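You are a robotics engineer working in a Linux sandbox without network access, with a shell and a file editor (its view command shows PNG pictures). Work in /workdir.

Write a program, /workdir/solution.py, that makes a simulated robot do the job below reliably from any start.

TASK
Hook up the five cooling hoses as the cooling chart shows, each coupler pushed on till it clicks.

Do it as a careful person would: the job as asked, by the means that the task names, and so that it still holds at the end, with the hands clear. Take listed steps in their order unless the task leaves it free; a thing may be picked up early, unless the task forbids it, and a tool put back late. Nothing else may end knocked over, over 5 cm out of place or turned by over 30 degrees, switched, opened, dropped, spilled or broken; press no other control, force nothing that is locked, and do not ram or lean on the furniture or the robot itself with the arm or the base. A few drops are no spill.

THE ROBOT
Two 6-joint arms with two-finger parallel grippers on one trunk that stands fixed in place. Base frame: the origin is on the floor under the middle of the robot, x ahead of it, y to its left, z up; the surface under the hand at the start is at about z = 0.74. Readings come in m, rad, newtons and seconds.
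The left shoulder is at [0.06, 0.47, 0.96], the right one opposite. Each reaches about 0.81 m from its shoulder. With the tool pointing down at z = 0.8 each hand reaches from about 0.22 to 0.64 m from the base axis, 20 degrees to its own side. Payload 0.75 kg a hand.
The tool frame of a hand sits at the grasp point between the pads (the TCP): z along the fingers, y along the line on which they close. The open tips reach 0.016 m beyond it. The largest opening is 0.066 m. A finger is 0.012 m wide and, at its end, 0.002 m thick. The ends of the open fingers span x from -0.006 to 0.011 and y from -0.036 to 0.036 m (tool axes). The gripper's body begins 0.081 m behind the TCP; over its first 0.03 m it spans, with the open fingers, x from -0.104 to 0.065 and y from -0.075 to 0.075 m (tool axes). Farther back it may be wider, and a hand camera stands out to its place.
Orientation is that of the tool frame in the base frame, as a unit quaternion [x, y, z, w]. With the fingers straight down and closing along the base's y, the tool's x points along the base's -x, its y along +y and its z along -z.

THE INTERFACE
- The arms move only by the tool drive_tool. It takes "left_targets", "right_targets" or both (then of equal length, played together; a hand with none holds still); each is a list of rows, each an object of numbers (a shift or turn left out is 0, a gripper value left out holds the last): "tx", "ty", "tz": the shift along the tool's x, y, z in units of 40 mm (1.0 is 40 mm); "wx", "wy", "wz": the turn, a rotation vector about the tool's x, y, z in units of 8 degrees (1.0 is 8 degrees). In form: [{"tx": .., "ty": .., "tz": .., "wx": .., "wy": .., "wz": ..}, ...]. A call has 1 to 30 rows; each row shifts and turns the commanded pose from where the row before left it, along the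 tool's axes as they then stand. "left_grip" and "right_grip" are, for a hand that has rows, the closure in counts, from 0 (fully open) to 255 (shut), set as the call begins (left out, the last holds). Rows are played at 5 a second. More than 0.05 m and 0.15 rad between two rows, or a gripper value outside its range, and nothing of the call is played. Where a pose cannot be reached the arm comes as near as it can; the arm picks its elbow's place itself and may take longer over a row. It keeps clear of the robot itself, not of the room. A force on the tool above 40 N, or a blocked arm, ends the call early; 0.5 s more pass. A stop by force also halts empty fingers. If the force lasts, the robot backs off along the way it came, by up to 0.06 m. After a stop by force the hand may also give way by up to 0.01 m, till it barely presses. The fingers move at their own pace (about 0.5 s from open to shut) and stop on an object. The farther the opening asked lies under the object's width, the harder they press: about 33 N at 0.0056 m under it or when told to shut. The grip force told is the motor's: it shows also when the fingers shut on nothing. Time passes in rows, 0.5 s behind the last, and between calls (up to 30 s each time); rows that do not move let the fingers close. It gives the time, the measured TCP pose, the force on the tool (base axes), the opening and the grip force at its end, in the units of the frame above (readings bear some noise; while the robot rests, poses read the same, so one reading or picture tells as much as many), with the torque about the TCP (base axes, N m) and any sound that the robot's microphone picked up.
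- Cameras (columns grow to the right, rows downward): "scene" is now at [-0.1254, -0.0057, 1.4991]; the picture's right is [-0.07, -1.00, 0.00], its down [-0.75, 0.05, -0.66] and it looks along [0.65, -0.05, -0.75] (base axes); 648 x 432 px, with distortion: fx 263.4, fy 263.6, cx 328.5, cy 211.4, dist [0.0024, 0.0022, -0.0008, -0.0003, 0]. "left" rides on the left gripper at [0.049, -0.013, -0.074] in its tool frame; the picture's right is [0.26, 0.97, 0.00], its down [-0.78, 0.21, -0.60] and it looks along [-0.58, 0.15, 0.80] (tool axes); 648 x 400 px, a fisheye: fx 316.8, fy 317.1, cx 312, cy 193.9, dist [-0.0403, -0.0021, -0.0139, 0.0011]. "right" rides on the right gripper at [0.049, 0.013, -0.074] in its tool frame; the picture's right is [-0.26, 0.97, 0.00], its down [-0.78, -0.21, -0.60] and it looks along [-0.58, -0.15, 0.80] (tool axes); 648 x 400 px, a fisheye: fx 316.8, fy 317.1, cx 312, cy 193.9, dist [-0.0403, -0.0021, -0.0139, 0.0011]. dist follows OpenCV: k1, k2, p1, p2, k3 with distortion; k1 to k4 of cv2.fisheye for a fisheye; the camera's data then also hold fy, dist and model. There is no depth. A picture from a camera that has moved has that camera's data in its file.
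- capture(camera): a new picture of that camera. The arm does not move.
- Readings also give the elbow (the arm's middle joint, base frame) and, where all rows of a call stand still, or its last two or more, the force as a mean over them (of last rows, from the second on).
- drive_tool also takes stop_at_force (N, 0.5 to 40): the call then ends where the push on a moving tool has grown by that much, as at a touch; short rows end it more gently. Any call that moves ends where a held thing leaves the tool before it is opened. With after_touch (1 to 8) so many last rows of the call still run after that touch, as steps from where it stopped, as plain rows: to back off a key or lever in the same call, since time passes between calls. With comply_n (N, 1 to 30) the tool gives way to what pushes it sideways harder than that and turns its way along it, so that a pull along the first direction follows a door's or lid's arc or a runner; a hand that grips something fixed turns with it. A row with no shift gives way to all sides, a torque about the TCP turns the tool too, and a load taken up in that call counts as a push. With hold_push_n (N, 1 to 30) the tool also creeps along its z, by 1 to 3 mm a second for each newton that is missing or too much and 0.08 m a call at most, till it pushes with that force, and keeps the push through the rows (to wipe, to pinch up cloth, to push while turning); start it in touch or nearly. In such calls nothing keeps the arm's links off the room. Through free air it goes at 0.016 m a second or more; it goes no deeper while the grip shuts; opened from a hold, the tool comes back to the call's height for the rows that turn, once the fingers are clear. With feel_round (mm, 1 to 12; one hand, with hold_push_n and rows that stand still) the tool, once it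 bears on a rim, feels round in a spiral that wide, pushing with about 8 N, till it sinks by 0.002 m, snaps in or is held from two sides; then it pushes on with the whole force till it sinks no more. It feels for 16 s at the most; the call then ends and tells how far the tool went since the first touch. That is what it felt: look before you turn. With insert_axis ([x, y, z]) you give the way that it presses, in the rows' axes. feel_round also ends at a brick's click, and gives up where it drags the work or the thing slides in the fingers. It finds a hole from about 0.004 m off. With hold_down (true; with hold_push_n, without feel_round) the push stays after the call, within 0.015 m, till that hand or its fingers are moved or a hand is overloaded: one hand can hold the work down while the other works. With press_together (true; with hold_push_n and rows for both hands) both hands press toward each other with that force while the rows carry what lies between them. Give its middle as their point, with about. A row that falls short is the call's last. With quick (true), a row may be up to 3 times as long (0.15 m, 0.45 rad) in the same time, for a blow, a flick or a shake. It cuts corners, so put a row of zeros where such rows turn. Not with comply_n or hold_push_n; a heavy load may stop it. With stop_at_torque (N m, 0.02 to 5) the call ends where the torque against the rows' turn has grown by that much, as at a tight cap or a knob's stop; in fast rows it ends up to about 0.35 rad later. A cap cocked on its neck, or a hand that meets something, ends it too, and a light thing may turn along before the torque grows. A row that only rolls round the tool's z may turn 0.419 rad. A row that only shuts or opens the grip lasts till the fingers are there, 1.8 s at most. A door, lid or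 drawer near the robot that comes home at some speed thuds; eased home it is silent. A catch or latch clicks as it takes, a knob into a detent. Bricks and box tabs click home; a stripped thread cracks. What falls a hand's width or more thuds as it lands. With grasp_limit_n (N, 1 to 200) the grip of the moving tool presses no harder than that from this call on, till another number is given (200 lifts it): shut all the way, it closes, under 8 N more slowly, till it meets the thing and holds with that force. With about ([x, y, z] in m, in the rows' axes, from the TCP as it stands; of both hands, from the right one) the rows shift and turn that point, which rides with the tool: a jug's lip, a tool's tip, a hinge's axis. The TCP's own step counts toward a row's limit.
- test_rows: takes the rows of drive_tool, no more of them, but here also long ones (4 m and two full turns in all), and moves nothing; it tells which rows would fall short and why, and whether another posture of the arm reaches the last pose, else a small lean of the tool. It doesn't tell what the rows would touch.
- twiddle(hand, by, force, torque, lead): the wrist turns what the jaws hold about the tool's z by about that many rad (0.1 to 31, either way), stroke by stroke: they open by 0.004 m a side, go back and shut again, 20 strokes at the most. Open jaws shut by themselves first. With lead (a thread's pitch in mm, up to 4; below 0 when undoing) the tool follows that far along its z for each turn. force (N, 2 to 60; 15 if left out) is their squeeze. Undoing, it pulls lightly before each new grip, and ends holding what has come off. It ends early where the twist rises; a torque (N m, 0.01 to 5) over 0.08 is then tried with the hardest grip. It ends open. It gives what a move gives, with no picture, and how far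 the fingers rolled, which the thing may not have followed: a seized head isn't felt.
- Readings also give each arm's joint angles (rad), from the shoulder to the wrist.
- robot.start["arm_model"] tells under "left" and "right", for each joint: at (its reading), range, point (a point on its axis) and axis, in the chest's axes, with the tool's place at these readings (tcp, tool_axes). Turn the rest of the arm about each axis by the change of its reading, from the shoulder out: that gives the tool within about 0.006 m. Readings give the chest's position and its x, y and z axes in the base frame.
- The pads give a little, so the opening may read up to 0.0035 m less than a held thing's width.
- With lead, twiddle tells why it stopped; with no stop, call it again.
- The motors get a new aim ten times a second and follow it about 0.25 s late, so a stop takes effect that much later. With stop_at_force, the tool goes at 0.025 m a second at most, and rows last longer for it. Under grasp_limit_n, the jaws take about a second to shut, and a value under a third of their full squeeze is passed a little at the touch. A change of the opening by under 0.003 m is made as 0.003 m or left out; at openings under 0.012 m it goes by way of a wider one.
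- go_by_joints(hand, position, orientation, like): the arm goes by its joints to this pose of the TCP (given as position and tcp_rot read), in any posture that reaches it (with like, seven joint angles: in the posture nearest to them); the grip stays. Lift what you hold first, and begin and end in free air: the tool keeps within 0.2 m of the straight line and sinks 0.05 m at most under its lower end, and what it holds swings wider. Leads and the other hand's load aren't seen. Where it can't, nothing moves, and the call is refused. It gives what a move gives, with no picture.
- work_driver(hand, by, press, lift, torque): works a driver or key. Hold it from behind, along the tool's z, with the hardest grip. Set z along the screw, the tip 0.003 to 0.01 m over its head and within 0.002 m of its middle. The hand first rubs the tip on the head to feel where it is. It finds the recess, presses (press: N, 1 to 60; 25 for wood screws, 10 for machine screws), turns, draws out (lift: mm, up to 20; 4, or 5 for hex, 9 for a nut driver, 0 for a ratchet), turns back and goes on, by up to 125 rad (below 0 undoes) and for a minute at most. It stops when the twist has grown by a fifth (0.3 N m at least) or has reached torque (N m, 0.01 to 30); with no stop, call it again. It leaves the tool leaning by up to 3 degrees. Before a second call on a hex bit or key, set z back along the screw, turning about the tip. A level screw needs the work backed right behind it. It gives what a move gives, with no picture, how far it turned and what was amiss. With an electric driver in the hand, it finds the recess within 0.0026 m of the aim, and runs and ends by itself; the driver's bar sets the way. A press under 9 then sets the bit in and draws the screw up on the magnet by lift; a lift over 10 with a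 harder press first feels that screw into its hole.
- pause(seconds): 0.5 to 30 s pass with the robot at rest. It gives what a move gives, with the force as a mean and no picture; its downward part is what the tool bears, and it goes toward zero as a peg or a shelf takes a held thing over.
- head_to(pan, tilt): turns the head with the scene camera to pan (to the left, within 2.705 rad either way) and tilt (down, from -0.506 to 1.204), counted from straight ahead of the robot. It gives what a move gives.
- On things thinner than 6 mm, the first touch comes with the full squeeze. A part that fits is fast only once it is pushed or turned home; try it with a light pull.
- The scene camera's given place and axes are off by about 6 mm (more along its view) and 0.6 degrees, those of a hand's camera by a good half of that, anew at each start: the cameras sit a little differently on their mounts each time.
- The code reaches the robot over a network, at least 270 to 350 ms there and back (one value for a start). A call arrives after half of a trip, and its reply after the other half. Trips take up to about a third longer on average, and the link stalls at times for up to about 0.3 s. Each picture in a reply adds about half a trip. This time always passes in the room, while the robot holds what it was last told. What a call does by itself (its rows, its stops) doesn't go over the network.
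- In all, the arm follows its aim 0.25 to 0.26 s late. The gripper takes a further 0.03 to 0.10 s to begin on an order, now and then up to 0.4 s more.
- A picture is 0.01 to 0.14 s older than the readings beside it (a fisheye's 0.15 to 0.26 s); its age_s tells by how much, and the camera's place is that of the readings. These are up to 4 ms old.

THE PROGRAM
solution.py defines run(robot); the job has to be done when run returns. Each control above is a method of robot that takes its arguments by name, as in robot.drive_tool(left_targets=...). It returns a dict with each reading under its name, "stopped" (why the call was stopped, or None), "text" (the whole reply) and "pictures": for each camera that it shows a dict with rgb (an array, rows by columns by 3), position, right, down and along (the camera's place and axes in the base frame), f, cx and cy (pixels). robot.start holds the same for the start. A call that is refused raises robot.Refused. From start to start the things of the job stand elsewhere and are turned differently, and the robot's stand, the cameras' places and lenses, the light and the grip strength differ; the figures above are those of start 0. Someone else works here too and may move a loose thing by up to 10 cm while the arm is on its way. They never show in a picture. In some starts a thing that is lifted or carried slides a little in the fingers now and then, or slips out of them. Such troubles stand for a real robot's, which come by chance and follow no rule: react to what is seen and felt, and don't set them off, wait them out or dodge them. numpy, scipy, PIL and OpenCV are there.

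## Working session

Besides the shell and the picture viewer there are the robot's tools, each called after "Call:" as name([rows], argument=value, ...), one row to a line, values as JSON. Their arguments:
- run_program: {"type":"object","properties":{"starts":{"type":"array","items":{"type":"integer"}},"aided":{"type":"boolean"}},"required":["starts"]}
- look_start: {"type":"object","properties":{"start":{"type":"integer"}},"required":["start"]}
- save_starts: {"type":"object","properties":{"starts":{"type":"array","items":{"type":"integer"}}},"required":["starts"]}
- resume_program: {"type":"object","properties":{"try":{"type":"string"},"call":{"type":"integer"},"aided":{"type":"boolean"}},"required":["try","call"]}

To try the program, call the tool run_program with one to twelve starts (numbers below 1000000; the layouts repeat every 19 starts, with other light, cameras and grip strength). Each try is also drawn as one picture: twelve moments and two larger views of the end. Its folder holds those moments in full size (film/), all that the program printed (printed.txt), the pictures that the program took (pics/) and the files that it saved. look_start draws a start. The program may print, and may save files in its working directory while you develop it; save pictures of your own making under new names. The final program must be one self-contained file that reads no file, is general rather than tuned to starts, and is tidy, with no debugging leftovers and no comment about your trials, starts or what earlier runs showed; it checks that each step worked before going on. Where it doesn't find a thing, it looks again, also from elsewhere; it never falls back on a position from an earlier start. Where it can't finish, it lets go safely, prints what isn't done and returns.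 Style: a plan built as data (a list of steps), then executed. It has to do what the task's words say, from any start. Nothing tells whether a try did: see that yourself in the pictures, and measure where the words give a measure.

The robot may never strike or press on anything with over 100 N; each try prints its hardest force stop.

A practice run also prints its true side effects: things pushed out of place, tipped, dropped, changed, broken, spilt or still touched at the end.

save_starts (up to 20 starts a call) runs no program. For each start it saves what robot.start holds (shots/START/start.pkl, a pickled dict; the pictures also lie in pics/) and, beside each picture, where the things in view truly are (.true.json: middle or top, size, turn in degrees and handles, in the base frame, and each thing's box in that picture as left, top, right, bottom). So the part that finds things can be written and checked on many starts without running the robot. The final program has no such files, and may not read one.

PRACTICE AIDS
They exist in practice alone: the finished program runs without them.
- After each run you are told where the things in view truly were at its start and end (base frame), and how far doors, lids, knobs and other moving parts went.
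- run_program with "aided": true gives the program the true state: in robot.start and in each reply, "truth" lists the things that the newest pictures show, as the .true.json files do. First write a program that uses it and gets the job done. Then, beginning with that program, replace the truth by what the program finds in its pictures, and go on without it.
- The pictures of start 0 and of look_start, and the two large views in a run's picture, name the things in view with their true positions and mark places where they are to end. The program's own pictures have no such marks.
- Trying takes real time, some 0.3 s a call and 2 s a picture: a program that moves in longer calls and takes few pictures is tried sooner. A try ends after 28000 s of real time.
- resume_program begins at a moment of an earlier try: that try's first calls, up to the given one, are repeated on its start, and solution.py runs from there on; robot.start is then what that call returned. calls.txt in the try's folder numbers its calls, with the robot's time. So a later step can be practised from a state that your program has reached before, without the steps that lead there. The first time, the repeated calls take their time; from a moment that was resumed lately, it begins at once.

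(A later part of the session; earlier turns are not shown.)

```bash
cd /workdir && cat src/h_moves.py src/e_plan.py
```

```text
# ------------------------------------------------------------- choosing moves

PITCHES = np.radians([20, 25, 15, 30, 10, 40, 0])    # at the first, the fingers bear flat on the hexagon
ROLLS = np.radians([0, 10, 20, 30])
TOUCH = NIPPLE_TIP - MOUTH      # where a coupler's middle is when its mouth reaches the nipple
CARRY = TABLE + 0.08            # a coupler at this height passes over those that are plugged in
DETOUR = 4.0                    # the cost of taking hold once more
SPARES = (-0.51, -0.45, -0.39, -0.29, -0.19, -0.12, -0.06, 0, 0.06, 0.12, 0.19, 0.29, 0.39, 0.45, 0.51)
TABLE_SIDE, STAND_FRONT, STAND_TOP = 0.64, 0.18, 0.84
GRIPPER = np.vstack([box([0, 0.01], [-0.015, 0, 0.015], [0.016]), box([-0.014, 0.016], [-0.028, 0, 0.028], [-0.02]),
                     box([-0.028, 0.029], [-0.04, 0, 0.04], [-0.05]), box([0.03, 0.072], [-0.04, 0.04], [-0.09, -0.056]),
                     box([-0.104, -0.02, 0.065], [-0.075, 0, 0.075], [-0.081])])


def grasp_poses(coupler, pitch):
    """The tool poses for a far look, a near look and the grasp."""
    level = frame(coupler.yaw)
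    axes = level @ leaning(pitch)
    place = coupler.point(GRIP_AT) - axes @ PADS
    return [(place + level @ offset, axes) for offset in ([-0.03, 0, 0.06], [-0.01, 0, 0.028], [0, 0, 0])]


def port_places(rig, port):
    """A coupler's places for a far look, for a near look and on the nipple."""
    far = np.r_[rig.port(port, TOUCH - 0.045)[:2], CARRY]
    return far, rig.port(port, TOUCH - 0.02) - 0.007 * Z, rig.port(port, SEATED)


def port_roll(hand, grasp, rig, port):
    """The least strain of plugging in at a port, and the roll about the nipple that gives it."""
    return min((hand.strain([grasp.tool(place, rig.axes @ frame(0, 0, roll)) for place in port_places(rig, port)])
                + 3 * roll ** 2, roll) for roll in -SIDES[hand.side] * ROLLS)


def hanging(hand, grasp, spot):
    """The least strain, and the held coupler's place and axes, to hang the hose's other end just over a spot."""
    yaw, options = 0.8 * heading(spot - hand.arm.shoulder), []
    for rise in np.radians([55, 68, 40]) - grasp.pitch:
        place = np.r_[spot[:2], TABLE + 0.39 + 0.052 * rise] + frame(yaw)[:, 0] * (0.098 - 0.045 * rise)
        strain = hand.strain([grasp.tool(place + up * Z, frame(yaw, rise)) for up in (0.07, -0.05)])
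        options.append((strain + 0.1 * len(options), place, frame(yaw, rise)))
    return min(options, key=lambda option: option[0])


def bow(colour, a, b, reach):
    """A hose that leaves two couplers straight and bends round between them."""
    t = np.linspace(0, 1, 50)[:, None]
    path = ((1 - t) ** 3 * a.point(TAIL) + 3 * t * (1 - t) ** 2 * a.point(-reach)
            + 3 * t * t * (1 - t) * b.point(-reach) + t ** 3 * b.point(TAIL))
    path[:, 2] = TABLE + 0.005 + (path[:, 2] - TABLE - 0.005) * np.abs(2 * t[:, 0] - 1)
    return Hose(colour, [a, b], path)


def hanging_end(put, side, width=0.105):
    """How the far end of a hose comes to lie when it is let down so far to one side of the end that is put down."""
    return Coupler(put.colour, put.place + frame(put.yaw) @ [-0.04, side * width, 0], put.yaw + side * 3 * width)


def span(entry):
    return PORTS[entry[1]] - PORTS[entry[2]]


def cramping(entry, other):
    """From 0 to 1, how little room the hose of another entry leaves between this entry's ports."""
    inside = [PORTS[port] for port in other[1:] if PORTS[entry[2]] < PORTS[port] < PORTS[entry[1]]]
    return ramp(np.diff(sorted(inside + [PORTS[port] for port in entry[1:]])).max(), 0.2, 0.1) if inside else 0.0


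def touching(hose, other):
    return ramp(np.linalg.norm(hose.points()[:, None, :2] - other.points()[:, :2], axis=-1).min(), 0.04, 0.01)


def crowding(coupler, points, slack=0.0):
    """How much things are in the fingers' way at a coupler; slack is how far off it may yet come to lie."""
    x, y, _ = ((points - coupler.point(GRIP_AT)) @ frame(coupler.yaw)).T
    height, front = points[:, 2] - TABLE, 0.045 if slack else 0.014
    room = np.max([np.abs(y) - 0.016 - 0.35 * height, x - front, -x - 0.014 - 0.8 * height], axis=0).min(initial=1)
    return 6 * ramp(room - 0.0045, 0.008 + slack, -0.008) ** 2


def least_costs(options, ends, carry, hinder, conflict):
    """For each way that the hoses can lie, the least cost of moving them all to ends, one at a time.

    Hose i can lie at the places options[i]. Taking it by its end e from place p to place d costs carry[e, p, d],
    and for each other hose at a place q, hinder[e, p, q] and conflict[d, q] more.
    """
    grid = np.ix_(*options)
    costs, before = np.where(sum(~ends[at] for at in grid), np.inf, 0).astype(np.float32), None
    while not np.array_equal(costs, before):
        before = costs
        for i, at in enumerate(grid):
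            others = grid[:i] + grid[i + 1:]
            then = costs + sum(conflict[at, other] for other in others)
            for e in (0, 1):
                onward = functools.reduce(np.minimum, (carry[e, at, d] + then.take([k], i) for k, d in enumerate(options[i])))
                costs = np.minimum(costs, onward + sum(hinder[e, at, other] for other in others))
    return costs


@dataclass
class Move:
    """What one hand does with one coupler, as a list of (step, arguments)."""
    cost: float = np.inf
    hand: Hand = None
    steps: tuple = ()


def cheapest(moves):
    return min([Move(), *moves], key=lambda move: move.cost)


class Planner:
    """Chooses the next move for the hoses as they lie.

    A hose is lifted by one end till it hangs free, and let down in front of its ports with that end going onto
    the first one; then its other end is plugged in. Loose hoses that it would cover are first laid aside, and
    one that is out of the right hand's reach is laid where that hand gets at it.
    """

    def __init__(self, job, view):
        self.rig, self.chart, self.hands, self.failures, self.shifts = job.rig, job.chart, job.hands, job.failures, job.shifts
        self.rig.hide_in(view)
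        self.table = TableMap(view, (0.14, self.rig.place[1] - TABLE_SIDE), self.rig.place[:2] + [0.1, TABLE_SIDE])
        self.hoses = find_hoses(self.table, view.camera, self.rig, self.chart)
        self.ways = list(itertools.product(self.hands, PITCHES))
        self.plugs = {(*way, port): self.plugging(*way, port) for way in self.ways for port in PORTS}

    def lying(self, back, across, yaw=0.0):
        return Coupler(BRASS, self.rig.point([-back, across, LYING - TABLE]), self.rig.yaw + yaw)

    def resting(self, port, side, back, width):
        """How the free end of a hose that is on a port lies at ease, so far back and so far to one side."""
        return self.lying(back, PORTS[port] + side * width, side * (0.35 + 6 * (back - 0.11) + 2.5 * (width - 0.1)))

    def obstacles(self, hoses):
        seated = [self.rig.port(port, along) for port in self.rig.taken for along in (-0.05, -0.04, -0.03, -0.02)]
        return np.vstack([np.zeros((0, 3))] + [hose.points() for hose in hoses] + seated)

    def reach(self, hand, coupler, pitch):
        """The cost of having the fingers at a lying coupler; infinite if the gripper would meet the rig or the stand."""
        poses = grasp_poses(coupler, pitch)
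        points = np.vstack([place + GRIPPER @ axes.T for place, axes in poses])
        x, y, z = self.rig.local(points).T
        on_rig = (np.abs(y) < 0.315) & (((x > -0.026) & (z > 0.03) & (z < 0.06)) | ((x > -0.006) & (z < 0.1)))
        on_stand = (points[:, 0] < STAND_FRONT + 0.015) & (points[:, 2] < STAND_TOP + 0.015)
        return np.inf if (on_rig | on_stand).any() else hand.strain(poses) + 2 * (pitch - PITCHES[0]) ** 2

    def picking(self, hand, hose, coupler, pitch):
        """The cost of taking a coupler as it lies, leaving other hoses out of account."""
        own = Hose(hose.colour, [c for c in hose.loose if c is not coupler], hose.path_from(coupler)[10:]).points()
        failed = [(who, how) for who, place, how in self.failures
                  if not isinstance(place, str) and np.linalg.norm(place[:2] - coupler.place[:2]) < 0.015]
        return self.reach(hand, coupler, pitch) + crowding(coupler, own) + len(failed) + 2 * failed.count((hand, pitch))

    def plugging(self, hand, pitch, port):
        lever, off_flat = abs(self.rig.port(port)[1] - hand.arm.shoulder[1]), abs(np.degrees(pitch - PITCHES[0]))
        if lever > 0.53 or off_flat > 11:
            return np.inf
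        failed = sum(who is hand and isinstance(what, str) and what == port for who, what, _ in self.failures)
        strain = port_roll(hand, Grasp(self.lying(0, 0), pitch), self.rig, port)[0]
        return strain + 9 * ramp(lever, 0.45, 0.52) ** 2 + 0.025 * off_flat ** 2 + 1.5 * failed

    def onward(self, spot, port):
        """The cost of taking a coupler from a spot where it is yet to be laid to a port."""
        return min((self.plugs[hand, pitch, port] + self.reach(hand, spot, pitch) for hand in self.hands
                    for pitch in PITCHES[:3] if self.plugs[hand, pitch, port] < np.inf), default=np.inf)

    def finish(self, hose, port):
        """Takes the free end of a hose that is plugged in to its port, or to where another grasp can."""
        coupler, first = hose.loose[0], hose.ports[0]
        others = self.obstacles(other for other in self.hoses if other is not hose)
        picks = [(self.picking(hand, hose, coupler, pitch), hand, pitch) for hand, pitch in self.ways]
        moves = [Move(cost + self.plugs[hand, pitch, port], hand, (("pick", coupler, pitch), ("plug", port)))
                 for cost, hand, pitch in picks if hose.doubt < 0.2]
        detour = DETOUR * (1 + self.shifts.count(len(self.rig.taken)))
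        if cheapest(moves).cost < detour:
            return cheapest(moves)
        for back, width in itertools.product((0.09, 0.12, 0.15), np.arange(0.09, 0.25, 0.025)):
            spot = self.resting(first, np.sign(PORTS[port] - PORTS[first]), back, width)
            if np.linalg.norm(spot.place - coupler.place) > 0.02:
                then = detour + crowding(spot, others, 0.008) + self.onward(spot, port) + 2 * abs(width - 0.12)
                moves += [Move(cost + then + self.reach(hand, spot, pitch), hand, (("pick", coupler, pitch), ("put_down", spot)))
                          for cost, hand, pitch in picks if cost + then < np.inf]
        return cheapest(moves)

    def taking(self, hose, side, fixed):
        """For each hand and pitch, the cost and steps of lifting a hose by the end from which it bends to this side."""
        coupler = hose.end(side)
        cost = crowding(coupler, fixed, self.slack(hose)) + 2 * DETOUR * (hose.opens(coupler) != side)
        return [(cost + self.picking(hand, hose, coupler, pitch), (("pick", coupler, pitch), ("lift", hose)))
                for hand, pitch in self.ways]

    def laying(self, hose, side, fixed):
        """Likewise, of making a lifted hose lie as this one does."""
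        x, y, _ = self.rig.local(hose.end(side).place)
        put = self.lying(-x - 0.02, y + side * 0.007)
        free = hanging_end(put, side)
        cost = crowding(put, fixed, 0.008) + 4 * max(abs(y) - 0.45, 0)
        return [(cost + self.reach(hand, put, pitch) + hanging(hand, Grasp(put, pitch), free.place)[0],
                 (("let_down", free, np.r_[put.place[:2], CARRY]), ("put_down", put))) for hand, pitch in self.ways]

    def starting(self, entry, side, fixed):
        """Likewise, of letting a lifted hose down before an entry's ports and plugging the held end in."""
        first, second = entry[1:][::-side]
        spots, options = [], []
        for back, width in itertools.product((0.07, 0.095), np.arange(0.08, min(span(entry) + 0.035, 0.21), 0.02)):
            likely, worse = (self.resting(first, side, back + 0.05 + d, 0.065 + 0.43 * width - d) for d in (0, 0.015))
            onward = np.mean([min(self.onward(spot, second), 3 * DETOUR) for spot in (likely, worse)])
            spots.append((crowding(likely, fixed, 0.02) + onward + 2 * abs(width - 0.12),
                          hanging_end(self.lying(back, PORTS[first]), side, width)))
        for hand, pitch in self.ways:
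            plug = self.plugs[hand, pitch, first]
            cost, spot = min([(plug + cost + hanging(hand, Grasp(spot, pitch), spot.place)[0], spot)
                              for cost, spot in spots if plug < np.inf], key=lambda way: way[0], default=(np.inf, None))
            options.append((cost, (("let_down", spot, port_places(self.rig, first)[0]), ("plug", first))))
        return options

    def slack(self, hose):
        return 0.0 if hose in self.hoses else 0.015

    def spare(self, across):
        """A hose as it would lie if laid aside there."""
        back = np.clip(self.rig.place[0] - 0.41, 0.09, 0.145)
        return bow(BRASS, *[self.lying(back, across + side * 0.052, side * 0.2) for side in (1, -1)], 0.25)

    def connected(self, entry):
        """The hose of a chart entry as it will hang."""
        ends = [Coupler(entry[0], self.rig.port(port, SEATED), self.rig.yaw) for port in entry[1:]]
        return bow(entry[0], *ends, 0.28 - 0.25 * span(entry))

    def buried(self, hose, other):
        """From 0 to 1, how surely a loose hose lies under another one if both are there."""
        if other in self.hoses:
            return lies_under(self.table, hose, other) if hose in self.hoses else 0.0
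        return touching(hose, other) * (1.0 if hose in self.hoses else 0.5)

    def covering(self, entry, hose):
        """From 0 to 1, how far a hose reaches into the U that a chart entry's hose will form."""
        x, y, _ = self.rig.local(hose.points()).T
        half = span(entry) / 2
        bend = SEATED + TAIL - (HOSE_LENGTH - np.pi * half) / 2
        clear = np.hypot(np.maximum(bend - x, 0), y - PORTS[entry[2]] - half).min() - half
        return ramp(clear - 2 * self.slack(hose), 0.02, -0.015)

    def begin(self):
        """The first move of the cheapest way to hook up the hoses that are on no port yet."""
        entries, loose = [entry for entry in self.chart if not set(entry[1:]) & set(self.rig.taken)], []
        for hose in sorted(self.hoses, key=lambda hose: -len(hose.loose)):
            if not hose.ports and sum(h.colour == hose.colour for h in loose) < sum(e[0] == hose.colour for e in entries):
                loose.append(hose)
        if not loose:
            return Move()
        fixed = self.obstacles(hose for hose in self.hoses if hose not in loose)
        spares = [self.spare(across) for across in SPARES]
        places = loose + spares + [self.connected(entry) for entry in entries]
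        first_spare, first_end = len(loose), len(loose + spares)
        never = [(np.inf, ())] * len(self.ways)
        leave = [[self.taking(hose, side, fixed) for hose in loose + spares] + [never] * len(entries) for side in (-1, 1)]
        arrive = [[never] * len(loose) + [self.laying(hose, side, fixed) for hose in spares]
                  + [self.starting(entry, side, fixed) for entry in entries] for side in (-1, 1)]
        leaving, arriving = (np.array([[[cost for cost, _ in ways] for ways in row] for row in table], np.float32)
                             for table in (leave, arrive))
        carry = leaving[:, :, None] + arriving[:, None]
        carry[:, :, first_spare:first_end] += DETOUR + max(len(self.shifts) - 5, 0)

        hinder = np.array([[[crowding(hose.end(side), other.points(), self.slack(hose)) for other in places]
                            for hose in places] for side in (-1, 1)], np.float32)
        conflict = hinder.mean(0)
        for (p, hose), (q, other) in itertools.permutations(enumerate(loose + spares), 2):
            hinder[:, p, q] += 5 * self.buried(hose, other)
            conflict[p, q] += 1.5 * touching(hose, other)
        for p, entry in enumerate(entries, first_end):
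            conflict[p] = ([3 * DETOUR * self.covering(entry, hose) for hose in loose + spares]
                           + [4.5 * cramping(entry, other) for other in entries])
        np.fill_diagonal(conflict, np.inf)

        options = [[i] + [p for p in range(first_spare, len(places)) if places[p].colour in (BRASS, hose.colour)]
                   for i, hose in enumerate(loose)]
        costs = least_costs(options, np.arange(len(places)) >= first_end, carry.min(-1), hinder, conflict)
        moves = []
        for i, e in itertools.product(range(len(loose)), (0, 1)):
            others = np.delete(np.arange(len(loose)), i)
            for k, p in enumerate(options[i]):
                w, then = carry[e, i, p].argmin(), costs[tuple(k * (j == i) for j in range(len(loose)))]
                moves.append(Move(carry[e, i, p, w] + hinder[e, i, others].sum() + conflict[p, others].sum() + then,
                                  self.ways[w][0], leave[e][i][w][1] + arrive[e][p][w][1]))
        return cheapest(moves)

    def next_move(self):
        """The best move toward the chart; a hose that is plugged in at one end comes first."""
        waiting = {port: other for _, a, b in self.chart for port, other in ((a, b), (b, a))
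                   if port in self.rig.taken and other not in self.rig.taken}
        if not waiting:
            return self.begin()
        return cheapest(self.finish(hose, waiting[hose.ports[0]]) for hose in self.hoses if hose.ports and hose.loose)


# ------------------------------------------------- couplers seen from above

LYING = TABLE + 0.0095      # height of a lying coupler's axis
CELL = 0.002


@dataclass
class Coupler:
    colour: int
    place: np.ndarray
    yaw: float
    score: float = 1.0
    rise: float = 0.0
    roll: float = 0.0

    @property
    def axes(self):
        return frame(self.yaw, self.rise, self.roll)

    def point(self, along):
        return self.place + self.axes[:, 0] * along


class TableMap:
    """A view redrawn as a map of the table."""

    def __init__(self, view, low, high, level=LYING):
        self.low, self.level = np.array(low[:2], float), level
        self.grid = np.stack(np.meshgrid(np.arange(low[0], high[0], CELL), np.arange(low[1], high[1], CELL),
                                         [level], indexing="ij"), -1)[:, :, 0]
        pixels = view.camera.pixel(self.grid)
        self.clear = sample(view.clear, pixels) > 0.5
        rgb = sample(view.rgb, pixels)
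        top = rgb.max(2)
        hidden = cv2.morphologyEx(np.uint8(top < 0.45), cv2.MORPH_OPEN, np.ones((17, 17)))
        self.clear &= cv2.dilate(hidden, np.ones((3, 3))) == 0
        bare = self.clear & (top - rgb.min(2) < 0.25 * top) & (top > 0.4)
        rgb = rgb / (np.median(rgb[bare], axis=0) if bare.any() else 1)
        light = np.where(self.clear, rgb[..., 1], 1)
        ground = cv2.medianBlur(np.uint8(np.clip(light * 160, 80, 255)), 31) / 160
        r, g, b = np.moveaxis((rgb / ground[..., None]).astype(np.float32), 2, 0)
        total = r + g + b + 0.3
        dark = ramp(np.minimum(r, g), 0.85, 0.45)
        brass = ramp((np.minimum(r, g) - b) / total, 0.02, 0.15)
        blue = ramp((b - r) / total, 0.04, 0.15)
        red = ramp((r - g - 0.8 * np.maximum(g - b, 0)) / total, 0.03, 0.13)
        black = ramp(np.maximum(r, b), 0.72, 0.35) * (1 - np.maximum(brass, np.maximum(blue, red)))
        self.maps = np.stack([brass, blue * dark, red * dark, black], -1) * self.clear[..., None]

    def at(self, layer, points):
        cells = (points[..., :2] - self.low) / CELL
        return map_coordinates(layer, [cells[..., 0], cells[..., 1]], order=1, mode="nearest")

    def fade(self, colour, path):
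        """Makes a hose that is accounted for weigh little from now on."""
        cells = np.round((path - self.low) / CELL).astype(np.int32)[:, ::-1].copy()
        along = cv2.polylines(np.zeros(self.clear.shape, np.uint8), [cells], False, 1, 6) > 0
        self.maps[along, colour] *= 0.35
        self.clear &= ~along

    def couplers(self, colours):
        """Couplers of these colours, as far as they are in view: brass, then a bare ferrule, then a hose."""
        brass = self.maps[..., BRASS]
        spots = self.grid[blur(brass, 2.0) > 0.25]
        if not len(spots):
            return []
        yaws = np.radians(np.arange(-180, 180, 7.5))
        ways = np.array([frame(yaw)[:2, :2].T for yaw in yaws])

        def mean(layer, xs, ys):
            offsets = np.array(list(itertools.product(xs, ys))) / 1000 @ ways
            return self.at(layer, spots[:, None, None, :2] + offsets).mean(-1)

        body = (0.6 * mean(brass, (-7, -2, 3), (-6, 0, 6)) + 0.4 * mean(brass, (15, 19), (-5, 0, 5))
                - 0.3 * mean(brass, (-4, 6, 16), (-15, 15)) - 0.3 * mean(brass, (28,), (-5, 0, 5))
                - 0.5 * mean(brass, (-17, -21), (-2, 2)))
        scores = np.zeros((len(COLOURS) + 1,) + body.shape)
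        for k in COLOURS.values():
            layer = self.maps[..., k]
            hose = np.clip(mean(layer, (-27, -32, -37, -43), (-2, 2))
                           - 0.5 * mean(layer, (-27, -35, -43), (-10, 10)), 0, 0.8)
            scores[k] = np.sqrt(np.maximum(body, 0) * (hose + 0.05)) - 0.15 * mean(layer, (-15,), (-2, 2))
        found = []
        while scores.max() > 0.33:
            _, i, j = np.unravel_index(scores.argmax(), scores.shape)
            d = (spots - spots[i]) @ frame(yaws[j])
            same = np.flatnonzero(np.hypot(np.maximum(np.abs(d[:, 0] - 0.004) - 0.011, 0), d[:, 1]) < 0.016)
            best = [np.unravel_index(scores[k, same].argmax(), (len(same), len(yaws))) for k in colours]
            found.append([Coupler(k, spots[same[i]].copy(), yaws[j], scores[k, same[i], j])
                          for k, (i, j) in zip(colours, best)])
            scores[:, same] = 0
        gains = np.array([[max(c.score - 0.33, 0) for c in row] for row in found]).reshape(len(found), len(colours))
        return [found[i][j] for i, j in zip(*linear_sum_assignment(-gains)) if gains[i, j] > 0]

    def trace(self, colour, start, way, ends):
        """Follows a hose from start. Gives the cost and path to each (point, way) of ends, then of the best open end."""
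        step, bends = 0.008, np.radians([-24, -14, -7, 0, 7, 14, 24])
        own = self.maps[..., colour]
        covered = np.maximum(cv2.dilate(np.delete(self.maps, colour, 2).max(2), np.ones((3, 3))), ~self.clear)
        price = (1 - np.maximum(blur(own, 0.8) * 1.15, 0.62 * covered).clip(0, 1)).astype(np.float32) ** 1.3
        price = cv2.copyMakeBorder(price[1:-1, 1:-1], 1, 1, 1, 1, cv2.BORDER_CONSTANT, value=0.4)
        paths = np.array([[start[:2] + np.array([dx, dy])] for dx in (-0.003, 0, 0.003) for dy in (-0.003, 0, 0.003)])
        ways, costs = np.full(len(paths), way), np.zeros(len(paths))
        best = [(np.inf, None)] * (len(ends) + 1)
        for n in range(1, int(1.2 * HOSE_LENGTH / step)):
            parent = np.repeat(np.arange(len(paths)), len(bends))
            bend = np.tile(bends, len(paths))
            ways = ways[parent] + bend
            stride = step * np.c_[np.cos(ways), np.sin(ways)]
            tips = paths[parent, -1] + stride
            costs = costs[parent] + 0.5 * (self.at(price, tips) + self.at(price, tips - stride / 2)) + 1.2 * bend ** 2
            order = np.argsort(costs)
            cells = np.round(np.c_[tips[order] / 0.004, wrap(ways[order]) / 0.25]).astype(np.int64) @ [1 << 24, 1 << 12, 1]
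            keep = order[np.sort(np.unique(cells, return_index=True)[1])[:2500]]
            paths = np.concatenate([paths[parent[keep]], tips[keep, None]], 1)
            ways, costs = ways[keep], costs[keep]
            if n * step > 0.75 * HOSE_LENGTH:
                misfit = costs + 0.5 * ((n * step - HOSE_LENGTH) / 0.02) ** 2
                totals = [misfit + np.square(paths[:, -1] - point[:2]).sum(1) / 0.008 ** 2
                          + (wrap(ways - out - np.pi) / 0.5) ** 2 for point, out in ends] + [misfit]
                best = [min(old, (total.min(), paths[total.argmin()]), key=lambda pair: pair[0])
                        for old, total in zip(best, totals)]
        return best
```

```bash
cd /workdir && cat src/a_core.py src/b_arm.py src/d_models.py
```

```text
"""Hooks up the five cooling hoses as the cooling chart shows."""
import functools
import itertools
from dataclasses import dataclass

import cv2
import numpy as np
from scipy.ndimage import map_coordinates
from scipy.optimize import linear_sum_assignment
from scipy.spatial.transform import Rotation

X, Y, Z = np.eye(3)
TABLE = 0.74
SIDES = {"left": 1, "right": -1}


# ------------------------------------------------------------------ geometry

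def turn(vector):
    """The rotation matrix of a rotation vector."""
    return cv2.Rodrigues(np.asarray(vector, float))[0]


def turn_of(matrix):
    return Rotation.from_matrix(matrix).as_rotvec()


def unit(v):
    return v / np.linalg.norm(v, axis=-1, keepdims=True)


def wrap(angle):
    return (angle + np.pi) % (2 * np.pi) - np.pi


def heading(v):
    return np.arctan2(v[..., 1], v[..., 0])


def frame(yaw, rise=0.0, roll=0.0):
    """Axes of a thing whose x has this yaw and rise and that is rolled about its x."""
    return turn(yaw * Z) @ turn(-rise * Y) @ turn(roll * X)


def leaning(pitch):
    """Tool axes with the fingers down, closing along y, and their tips swung forward by pitch."""
    return turn(-pitch * Y) @ np.diag([-1.0, 1.0, -1.0])


class Camera:
    """A lens at a place; its axes are right, down and along."""

    def __init__(self, picture, place=None, axes=None):
        self.picture = picture
        if place is None:
            place = np.array(picture["position"], float)
            axes = np.array([picture[k] for k in ("right", "down", "along")], float).T
            axes = Rotation.from_matrix(axes).as_matrix()
        self.place, self.axes = place, axes
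        self.f = np.array([picture["f"], picture.get("fy", picture["f"])])
        self.centre = np.array([picture["cx"], picture["cy"]])
        self.k = np.array(picture.get("dist", np.zeros(5)))
        self.fisheye = picture.get("model") == "fisheye"

    def at(self, place, axes):
        return Camera(self.picture, place, axes)

    def within(self, place, axes):
        """The camera as it stands in the frame that has this place and these axes."""
        return self.at((self.place - place) @ axes, axes.T @ self.axes)

    def carried(self, place, axes):
        """The camera, given in a frame, when that frame has this place and these axes."""
        return self.at(place + axes @ self.place, axes @ self.axes)

    def _bend(self, t):
        k, t2 = self.k, t * t
        return 1 + t2 * (k[0] + t2 * (k[1] + t2 * (k[2] + t2 * k[3])))

    def _distort(self, x, y):
        k, r2 = self.k, x * x + y * y
        g = r2 * (k[0] + r2 * (k[1] + r2 * k[4]))
        return np.stack([x * g + 2 * k[2] * x * y + k[3] * (r2 + 2 * x * x),
                         y * g + 2 * k[3] * x * y + k[2] * (r2 + 2 * y * y)], -1)

    def pixel(self, points):
        q = (np.asarray(points, float) - self.place) @ self.axes
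        if self.fisheye:
            r = np.hypot(q[..., 0], q[..., 1]) + 1e-12
            t = np.arctan2(r, q[..., 2])
            m = q[..., :2] * (t * self._bend(np.minimum(t, 1.2)) / r)[..., None]
        else:
            m = q[..., :2] / q[..., 2:]
            m = m + self._distort(m[..., 0], m[..., 1])
        return m * self.f + self.centre

    def ray(self, pixels):
        m = (np.asarray(pixels, float) - self.centre) / self.f
        if self.fisheye:
            t = d = np.linalg.norm(m, axis=-1, keepdims=True) + 1e-12
            for _ in range(8):
                t = d / self._bend(np.minimum(t, 1.2))
            v = np.concatenate([m * np.sin(t) / d, np.cos(t)], -1)
        else:
            v = m
            for _ in range(5):
                v = m - self._distort(v[..., 0], v[..., 1])
            v = unit(np.concatenate([v, np.ones_like(v[..., :1])], -1))
        return v @ self.axes.T

    def on_level(self, pixels, z):
        v = self.ray(pixels)
        return self.place + v * (z - self.place[2]) / v[..., 2:]


def sample(image, pixels):
    """The image's values at a grid of pixels, interpolated."""
    p = np.asarray(pixels, np.float32)
    return cv2.remap(image, p[..., 0], p[..., 1], cv2.INTER_LINEAR)


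def blur(image, sigma):
    return cv2.GaussianBlur(image, (0, 0), sigma)


def ramp(value, low, high):
    return np.clip((value - low) / (high - low), 0, 1)


# ---------------------------------------------------------------------- arms

JOINTS = [0, 1, 3, 4, 5, 6]
STIFFNESS = np.array([78.0, 200.0, 190.0, 40.0, 90.0, 25.0])    # N m per rad
LAST_LINK = np.array([-Z, Y, X]).T


class Arm:
    """Kinematics of one arm. Its angles are the readings, mirrored for the left arm."""

    def __init__(self, start, side):
        model = start["arm_model"][side]
        _, shoulder, _, elbow, _, wrist, _ = np.array(model["point"])
        self.shoulder = shoulder + np.array(start["chest position"])
        self.upper = np.linalg.norm(elbow - shoulder)
        self.fore = np.linalg.norm(wrist - elbow)
        self.hand = np.linalg.norm(np.array(model["tcp"]) - wrist)
        forward = np.cross(model["axis"][1], Z)
        self.crank = np.arctan2((elbow - shoulder) @ forward, (elbow - shoulder)[2]) - model["at"][1]
        self.mirror = np.array([-SIDES[side], 1, 1, -SIDES[side], 1, -SIDES[side]])
        self.low, self.high = np.array(model["range"])[JOINTS].T

    def _links(self, q):
        waist = turn(q[0] * Z)
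        fore = waist @ turn((q[1] + q[2] - np.pi / 2) * Y)
        elbow = self.shoulder + waist @ turn((q[1] + self.crank) * Y)[:, 2] * self.upper
        return waist, fore, elbow, elbow + fore[:, 0] * self.fore

    def pose(self, q):
        _, fore, _, wrist = self._links(q)
        axes = fore @ turn(q[3] * X) @ turn(q[4] * Y) @ turn(q[5] * X) @ LAST_LINK
        return wrist + axes[:, 2] * self.hand, axes

    def jacobian(self, q):
        waist, fore, elbow, wrist = self._links(q)
        place, axes = self.pose(q)
        about = np.array([Z, waist[:, 1], waist[:, 1], fore[:, 0], fore @ turn(q[3] * X)[:, 1], axes[:, 2]])
        through = np.array([self.shoulder, self.shoulder, elbow, wrist, wrist, wrist])
        return np.vstack([np.cross(about, place - through).T, about.T])

    def stretch(self, place, axes):
        """The distance from shoulder to wrist that a pose asks for, as a share of the arm's length."""
        return np.linalg.norm(place - axes[:, 2] * self.hand - self.shoulder) / (self.upper + self.fore)

    def angles(self, place, axes):
        """The joint angles for a pose, with the elbow up and the wrist bent down."""
        wrist = place - axes[:, 2] * self.hand - self.shoulder
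        a, b = self.upper, self.fore
        d = min(np.linalg.norm(wrist), a + b - 1e-6)
        lean = np.arctan2(np.hypot(*wrist[:2]), wrist[2]) - np.arccos((a * a + d * d - b * b) / (2 * a * d))
        bend = np.arccos(np.clip((d * d - a * a - b * b) / (2 * a * b), -1, 1))
        q = np.array([heading(wrist), lean - self.crank, bend + self.crank])
        m = self._links(q)[1].T @ axes @ LAST_LINK.T
        return np.r_[q, np.arctan2(m[1, 0], -m[2, 0]), np.arccos(np.clip(m[0, 0], -1, 1)), np.arctan2(m[0, 1], m[0, 2])]

    def strain(self, poses):
        """How awkward a run of poses is: 0 if easy, infinite if out of reach, at a stop or with a straight wrist."""
        stretch = max(self.stretch(*pose) for pose in poses)
        if stretch > 0.985:
            return np.inf
        q = np.array([self.angles(*pose) for pose in poses])
        room = min((q - self.low).min(), (self.high - q).min())
        if room < 0.12 or q[:, 4].min() < 0.17 or np.abs(np.diff(q, axis=0)).max(initial=0) > 2:
            return np.inf
        return (3 * ramp(stretch, 0.94, 0.985) ** 2 + 2 * ramp(q[:, 4].min(), 0.45, 0.17) ** 2
                + ramp(room, 0.4, 0.12) ** 2)

    def play(self, q):
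        """How far each joint sags under the arm's weight, and how far friction holds it back (rad)."""
        lever = -self.jacobian(q)[2]
        sag = lever * [0, 0.041, 0.026, 0.045, 0.031, 0]
        return sag, [0.0046, 0.0028, 0.0034, 0.0044, 0.0022, 0.0047] + np.abs(lever) * [0, 0.0224, 0.0168, 0, 0.018, 0]


def between(a, b, step=0.03, swing=0.12, least=1):
    """Poses along the straight way from pose a to pose b."""
    r = turn_of(a[1].T @ b[1])
    n = int(max(least, np.ceil(np.linalg.norm(b[0] - a[0]) / step), np.ceil(np.linalg.norm(r) / swing)))
    return [(a[0] + (b[0] - a[0]) * t, a[1] @ turn(r * t)) for t in np.arange(1, n + 1) / n]


# ------------------------------------------------------------ shapes (metres)

def finger_parts(gap):
    """The fingers in the tool frame."""
    blade = np.array([[0.0095, 0, 0.016], [-0.0003, 0, 0.016], [0.0095, 0.002, 0.016], [-0.0003, 0.002, 0.016],
                      [0.0218, 0.007, -0.045], [0.0218, 0.0285, -0.045],
                      [-0.0277, 0.0076, -0.06], [-0.0277, 0.0285, -0.06]])
    bulge = prism(0.01, 0.0261, 0.0123)[:, [1, 0, 2]] + [0.0163, 0, -0.0506]
    return [((v + Y * gap / 2) * [1, k, 1], BLACK) for k in (1, -1) for v in (bulge, blade)]


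def palm_parts(gap):
    return [(box([-0.035, 0.022], [k * (gap / 2 + 0.007), k * 0.075], [-0.075, -0.055]), BLACK) for k in (1, -1)]


def mount_of(view, nominal, gap):
    """Where the hand's camera truly sits in the tool frame, from the outline of the fingers."""
    def camera_of(x):
        return nominal.at(nominal.place + x[:3], nominal.axes @ turn(x[3:]))

    def outline_of(eye):
        edge = outline(finger_parts(gap), eye, nominal.axes[:, 2], 0.02)
        return [a[edge[0][:, 2] > -0.052] for a in edge]

    fits = [fit(view, camera_of, outline_of, np.r_[nominal.axes[:, 2] * d, 0, 0, 0], np.zeros(6),
                known(*[0.004] * 3, *[0.004] * 3), (30, 20, 12, 8, 5, 3, 3)) for d in (-0.007, 0, 0.007)]
    best = max(fits, key=Fit.share)
    return camera_of(best.x), best.share()


# A coupler's frame is at its middle, with x toward its mouth.
MOUTH, TAIL = 0.022, -0.022
HOSE_LENGTH = 0.40


def coupler_parts(colour):
    return [(prism(-0.034, TAIL, 0.0043), colour), (prism(TAIL, -0.0085, 0.0062), None),
            (prism(-0.0085, 0.006, 0.0109, sides=6, phase=np.pi / 2), BRASS), (prism(0.006, 0.0103, 0.0097), colour),
            (np.vstack([prism(0.0103, 0.0211, 0.0098), prism(0.0211, MOUTH, 0.0098, 0.0089)]), BRASS)]


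def fit_coupler(view, guess, spreads, reaches=(12, 8, 5, 3, 3), starts=((0, 0),)):
    """Refines a coupler's pose. The spreads are for its shift along its own axes, its yaw and its rise."""
    parts, eye = coupler_parts(guess.colour), view.camera

    def moved(x):
        return Coupler(guess.colour, guess.place + frame(guess.yaw, guess.rise) @ x[:3],
                       guess.yaw + x[3], rise=guess.rise + x[4], roll=guess.roll + x[5])

    def camera_of(x):
        coupler = moved(x)
        return eye.within(coupler.place, coupler.axes)

    def outline_of(place):
        order = sorted(parts, key=lambda part: abs(part[0][:, 0].mean() - place[0]))
        edge = outline(order, place, -place, 0.008)
        return [a[edge[0][:, 0] > -0.0335] for a in edge]

    best = max((fit(view, camera_of, outline_of, [along, 0, 0, 0, rise, roll], [0, 0, 0, 0, 0, roll],
                    known(*spreads, 0.5), reaches)
                for along, rise in starts for roll in (0, np.pi / 6)), key=Fit.share)
    found = moved(best.x)
    found.score = best.support.sum() / max(len(best.support), 60)
    return found


def hose_colour(view, coupler):
    """The colour of the hose just behind a coupler."""
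    pixels = view.camera.pixel([coupler.point(along) for along in np.arange(-0.034, -0.026, 0.001)])
    blue, red = (np.median(view.at(pixels, kind)[0]) for kind in (BLUE, RED))
    return BLACK if max(blue, red) < 0.3 else BLUE if blue > red else RED


# The rig's frame is on the table under the middle of the mould's face, with x into the mould.
PORTS = dict(zip("AB123456CD", 0.05 * np.array([5.5, 4.5, 2.5, 1.5, 0.5, -0.5, -1.5, -2.5, -4.5, -5.5])))
PORT_HEIGHT, NIPPLE_TIP, SEATED = 0.045, -0.0219, -0.0302
BODIES = [(box([0, 0.05], [0.1956, 0.3044], [0.0069, 0.0705]), BLUE),
          (box([0, 0.05], [-0.3044, -0.1956], [0.0069, 0.0705]), RED),
          (box([0, 0.13], [-0.154, 0.154], [0, 0.09]), None)]
FRONTS = [(box([-0.0022], [-0.15, 0.15], [0.072, 0.089]), WHITE), (box([0.0002], [-0.175, 0.175], [0, 0.0173]), BLACK)]


def nipple_parts(port):
    at = (0, PORTS[port], PORT_HEIGHT)
    return [(prism(NIPPLE_TIP, NIPPLE_TIP + 1e-4, 0.0026, at=at), BLACK),
            (np.vstack([prism(NIPPLE_TIP, -0.019, 0.0034, 0.0043, at=at), prism(-0.019, -0.0162, 0.0043, at=at)]), BRASS),
            (prism(-0.0162, -0.0085, 0.0038, at=at), BRASS),
            (prism(-0.0085, -0.001, 0.009, sides=6, phase=np.pi / 2, at=at), BRASS)]


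def seated_parts(port, colour):
    at = (0, PORTS[port], PORT_HEIGHT)
    return [(prism(SEATED + x0, SEATED + x1, radius, sides=12, at=at), kind) for x0, x1, radius, kind in (
        (-0.04, -0.0085, 0.0062, None), (-0.0085, 0.006, 0.0102, BRASS), (0.006, 0.0103, 0.0097, colour),
        (0.0103, MOUTH, 0.0098, BRASS))] + nipple_parts(port)[-1:]


class Rig:
    """The mould between its supply and return blocks."""

    def __init__(self, place, yaw):
        self.place, self.yaw, self.axes = np.array(place), yaw, frame(yaw)
        self.taken = {}     # port: colour of the coupler on it

    def point(self, local):
        return self.place + np.asarray(local) @ self.axes.T

    def port(self, name, along=0.0):
        return self.point([along, PORTS[name], PORT_HEIGHT])

    def local(self, points):
        return (points - self.place) @ self.axes

    def seen_by(self, camera):
        return camera.within(self.place, self.axes)

    def outline(self, eye, spacing=0.012):
        """The rig's visible edges from a place in its own frame; the long ones are thinned out."""
        near = sorted((p for p in PORTS if abs(PORTS[p] - eye[1]) < 2 * abs(eye[0])), key=lambda p: abs(PORTS[p] - eye[1]))
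        small = [part for p in near for part in (seated_parts(p, self.taken[p]) if p in self.taken else nipple_parts(p))]
        bodies = sorted(BODIES, key=lambda part: abs(part[0][:, 1].mean() - eye[1]))
        edge = outline(small + FRONTS + bodies, eye, X, spacing)
        points, _, kinds, owner = edge
        keep = ((owner < len(small)) | (np.arange(len(owner)) % 3 == 0)) & ~((kinds == WHITE) & (points[:, 2] > 0.085))
        return [a[keep] for a in edge]

    def hide_in(self, view):
        whole = [(box([-0.002, 0.14], [-0.178, 0.178], [0, 0.0165]), None)]
        for port, y in PORTS.items():
            front, radius = (SEATED - 0.012, 0.012) if port in self.taken else (NIPPLE_TIP, 0.009)
            whole.append((prism(front, 0, radius, sides=8, at=(0, y, PORT_HEIGHT)), None))
        view.hide(self.seen_by(view.camera), whole + BODIES, 1)


def fit_hand(view, rig, place, covariance):
    """How a hand at place has to be shifted and turned so that its camera shows the rig as the view does."""
    eye = view.camera

    def camera_of(x):
        twist = turn(x[3:])
        return rig.seen_by(eye.at(place + x[:3] + twist @ (eye.place - place), twist @ eye.axes))

    points, ahead, kinds, _ = rig.outline(rig.local(eye.place), 0.03)
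    spread, swing = np.sqrt(np.diag(covariance)).reshape(2, 3).max(1).clip([0.003, 0.015])
    steps = np.linspace(-2.2 * spread, 2.2 * spread, 15)
    shifts = np.array(list(itertools.product(steps[1::3], steps, steps[2:-2])))
    guesses = []
    for roll in (-swing, 0, swing):
        moved = (shifts @ rig.axes)[:, None]
        score = contrast(view, camera_of(np.r_[0, 0, 0, roll, 0, 0]), points - moved, ahead - moved, kinds, 4)
        guesses.append(np.r_[shifts[score.argmax()], roll, 0, 0])
    return max((fit(view, camera_of, rig.outline, guess, np.zeros(6), np.linalg.inv(covariance), (16, 12, 8, 5, 3, 3))
                for guess in [np.zeros(6)] + guesses), key=Fit.share)
```

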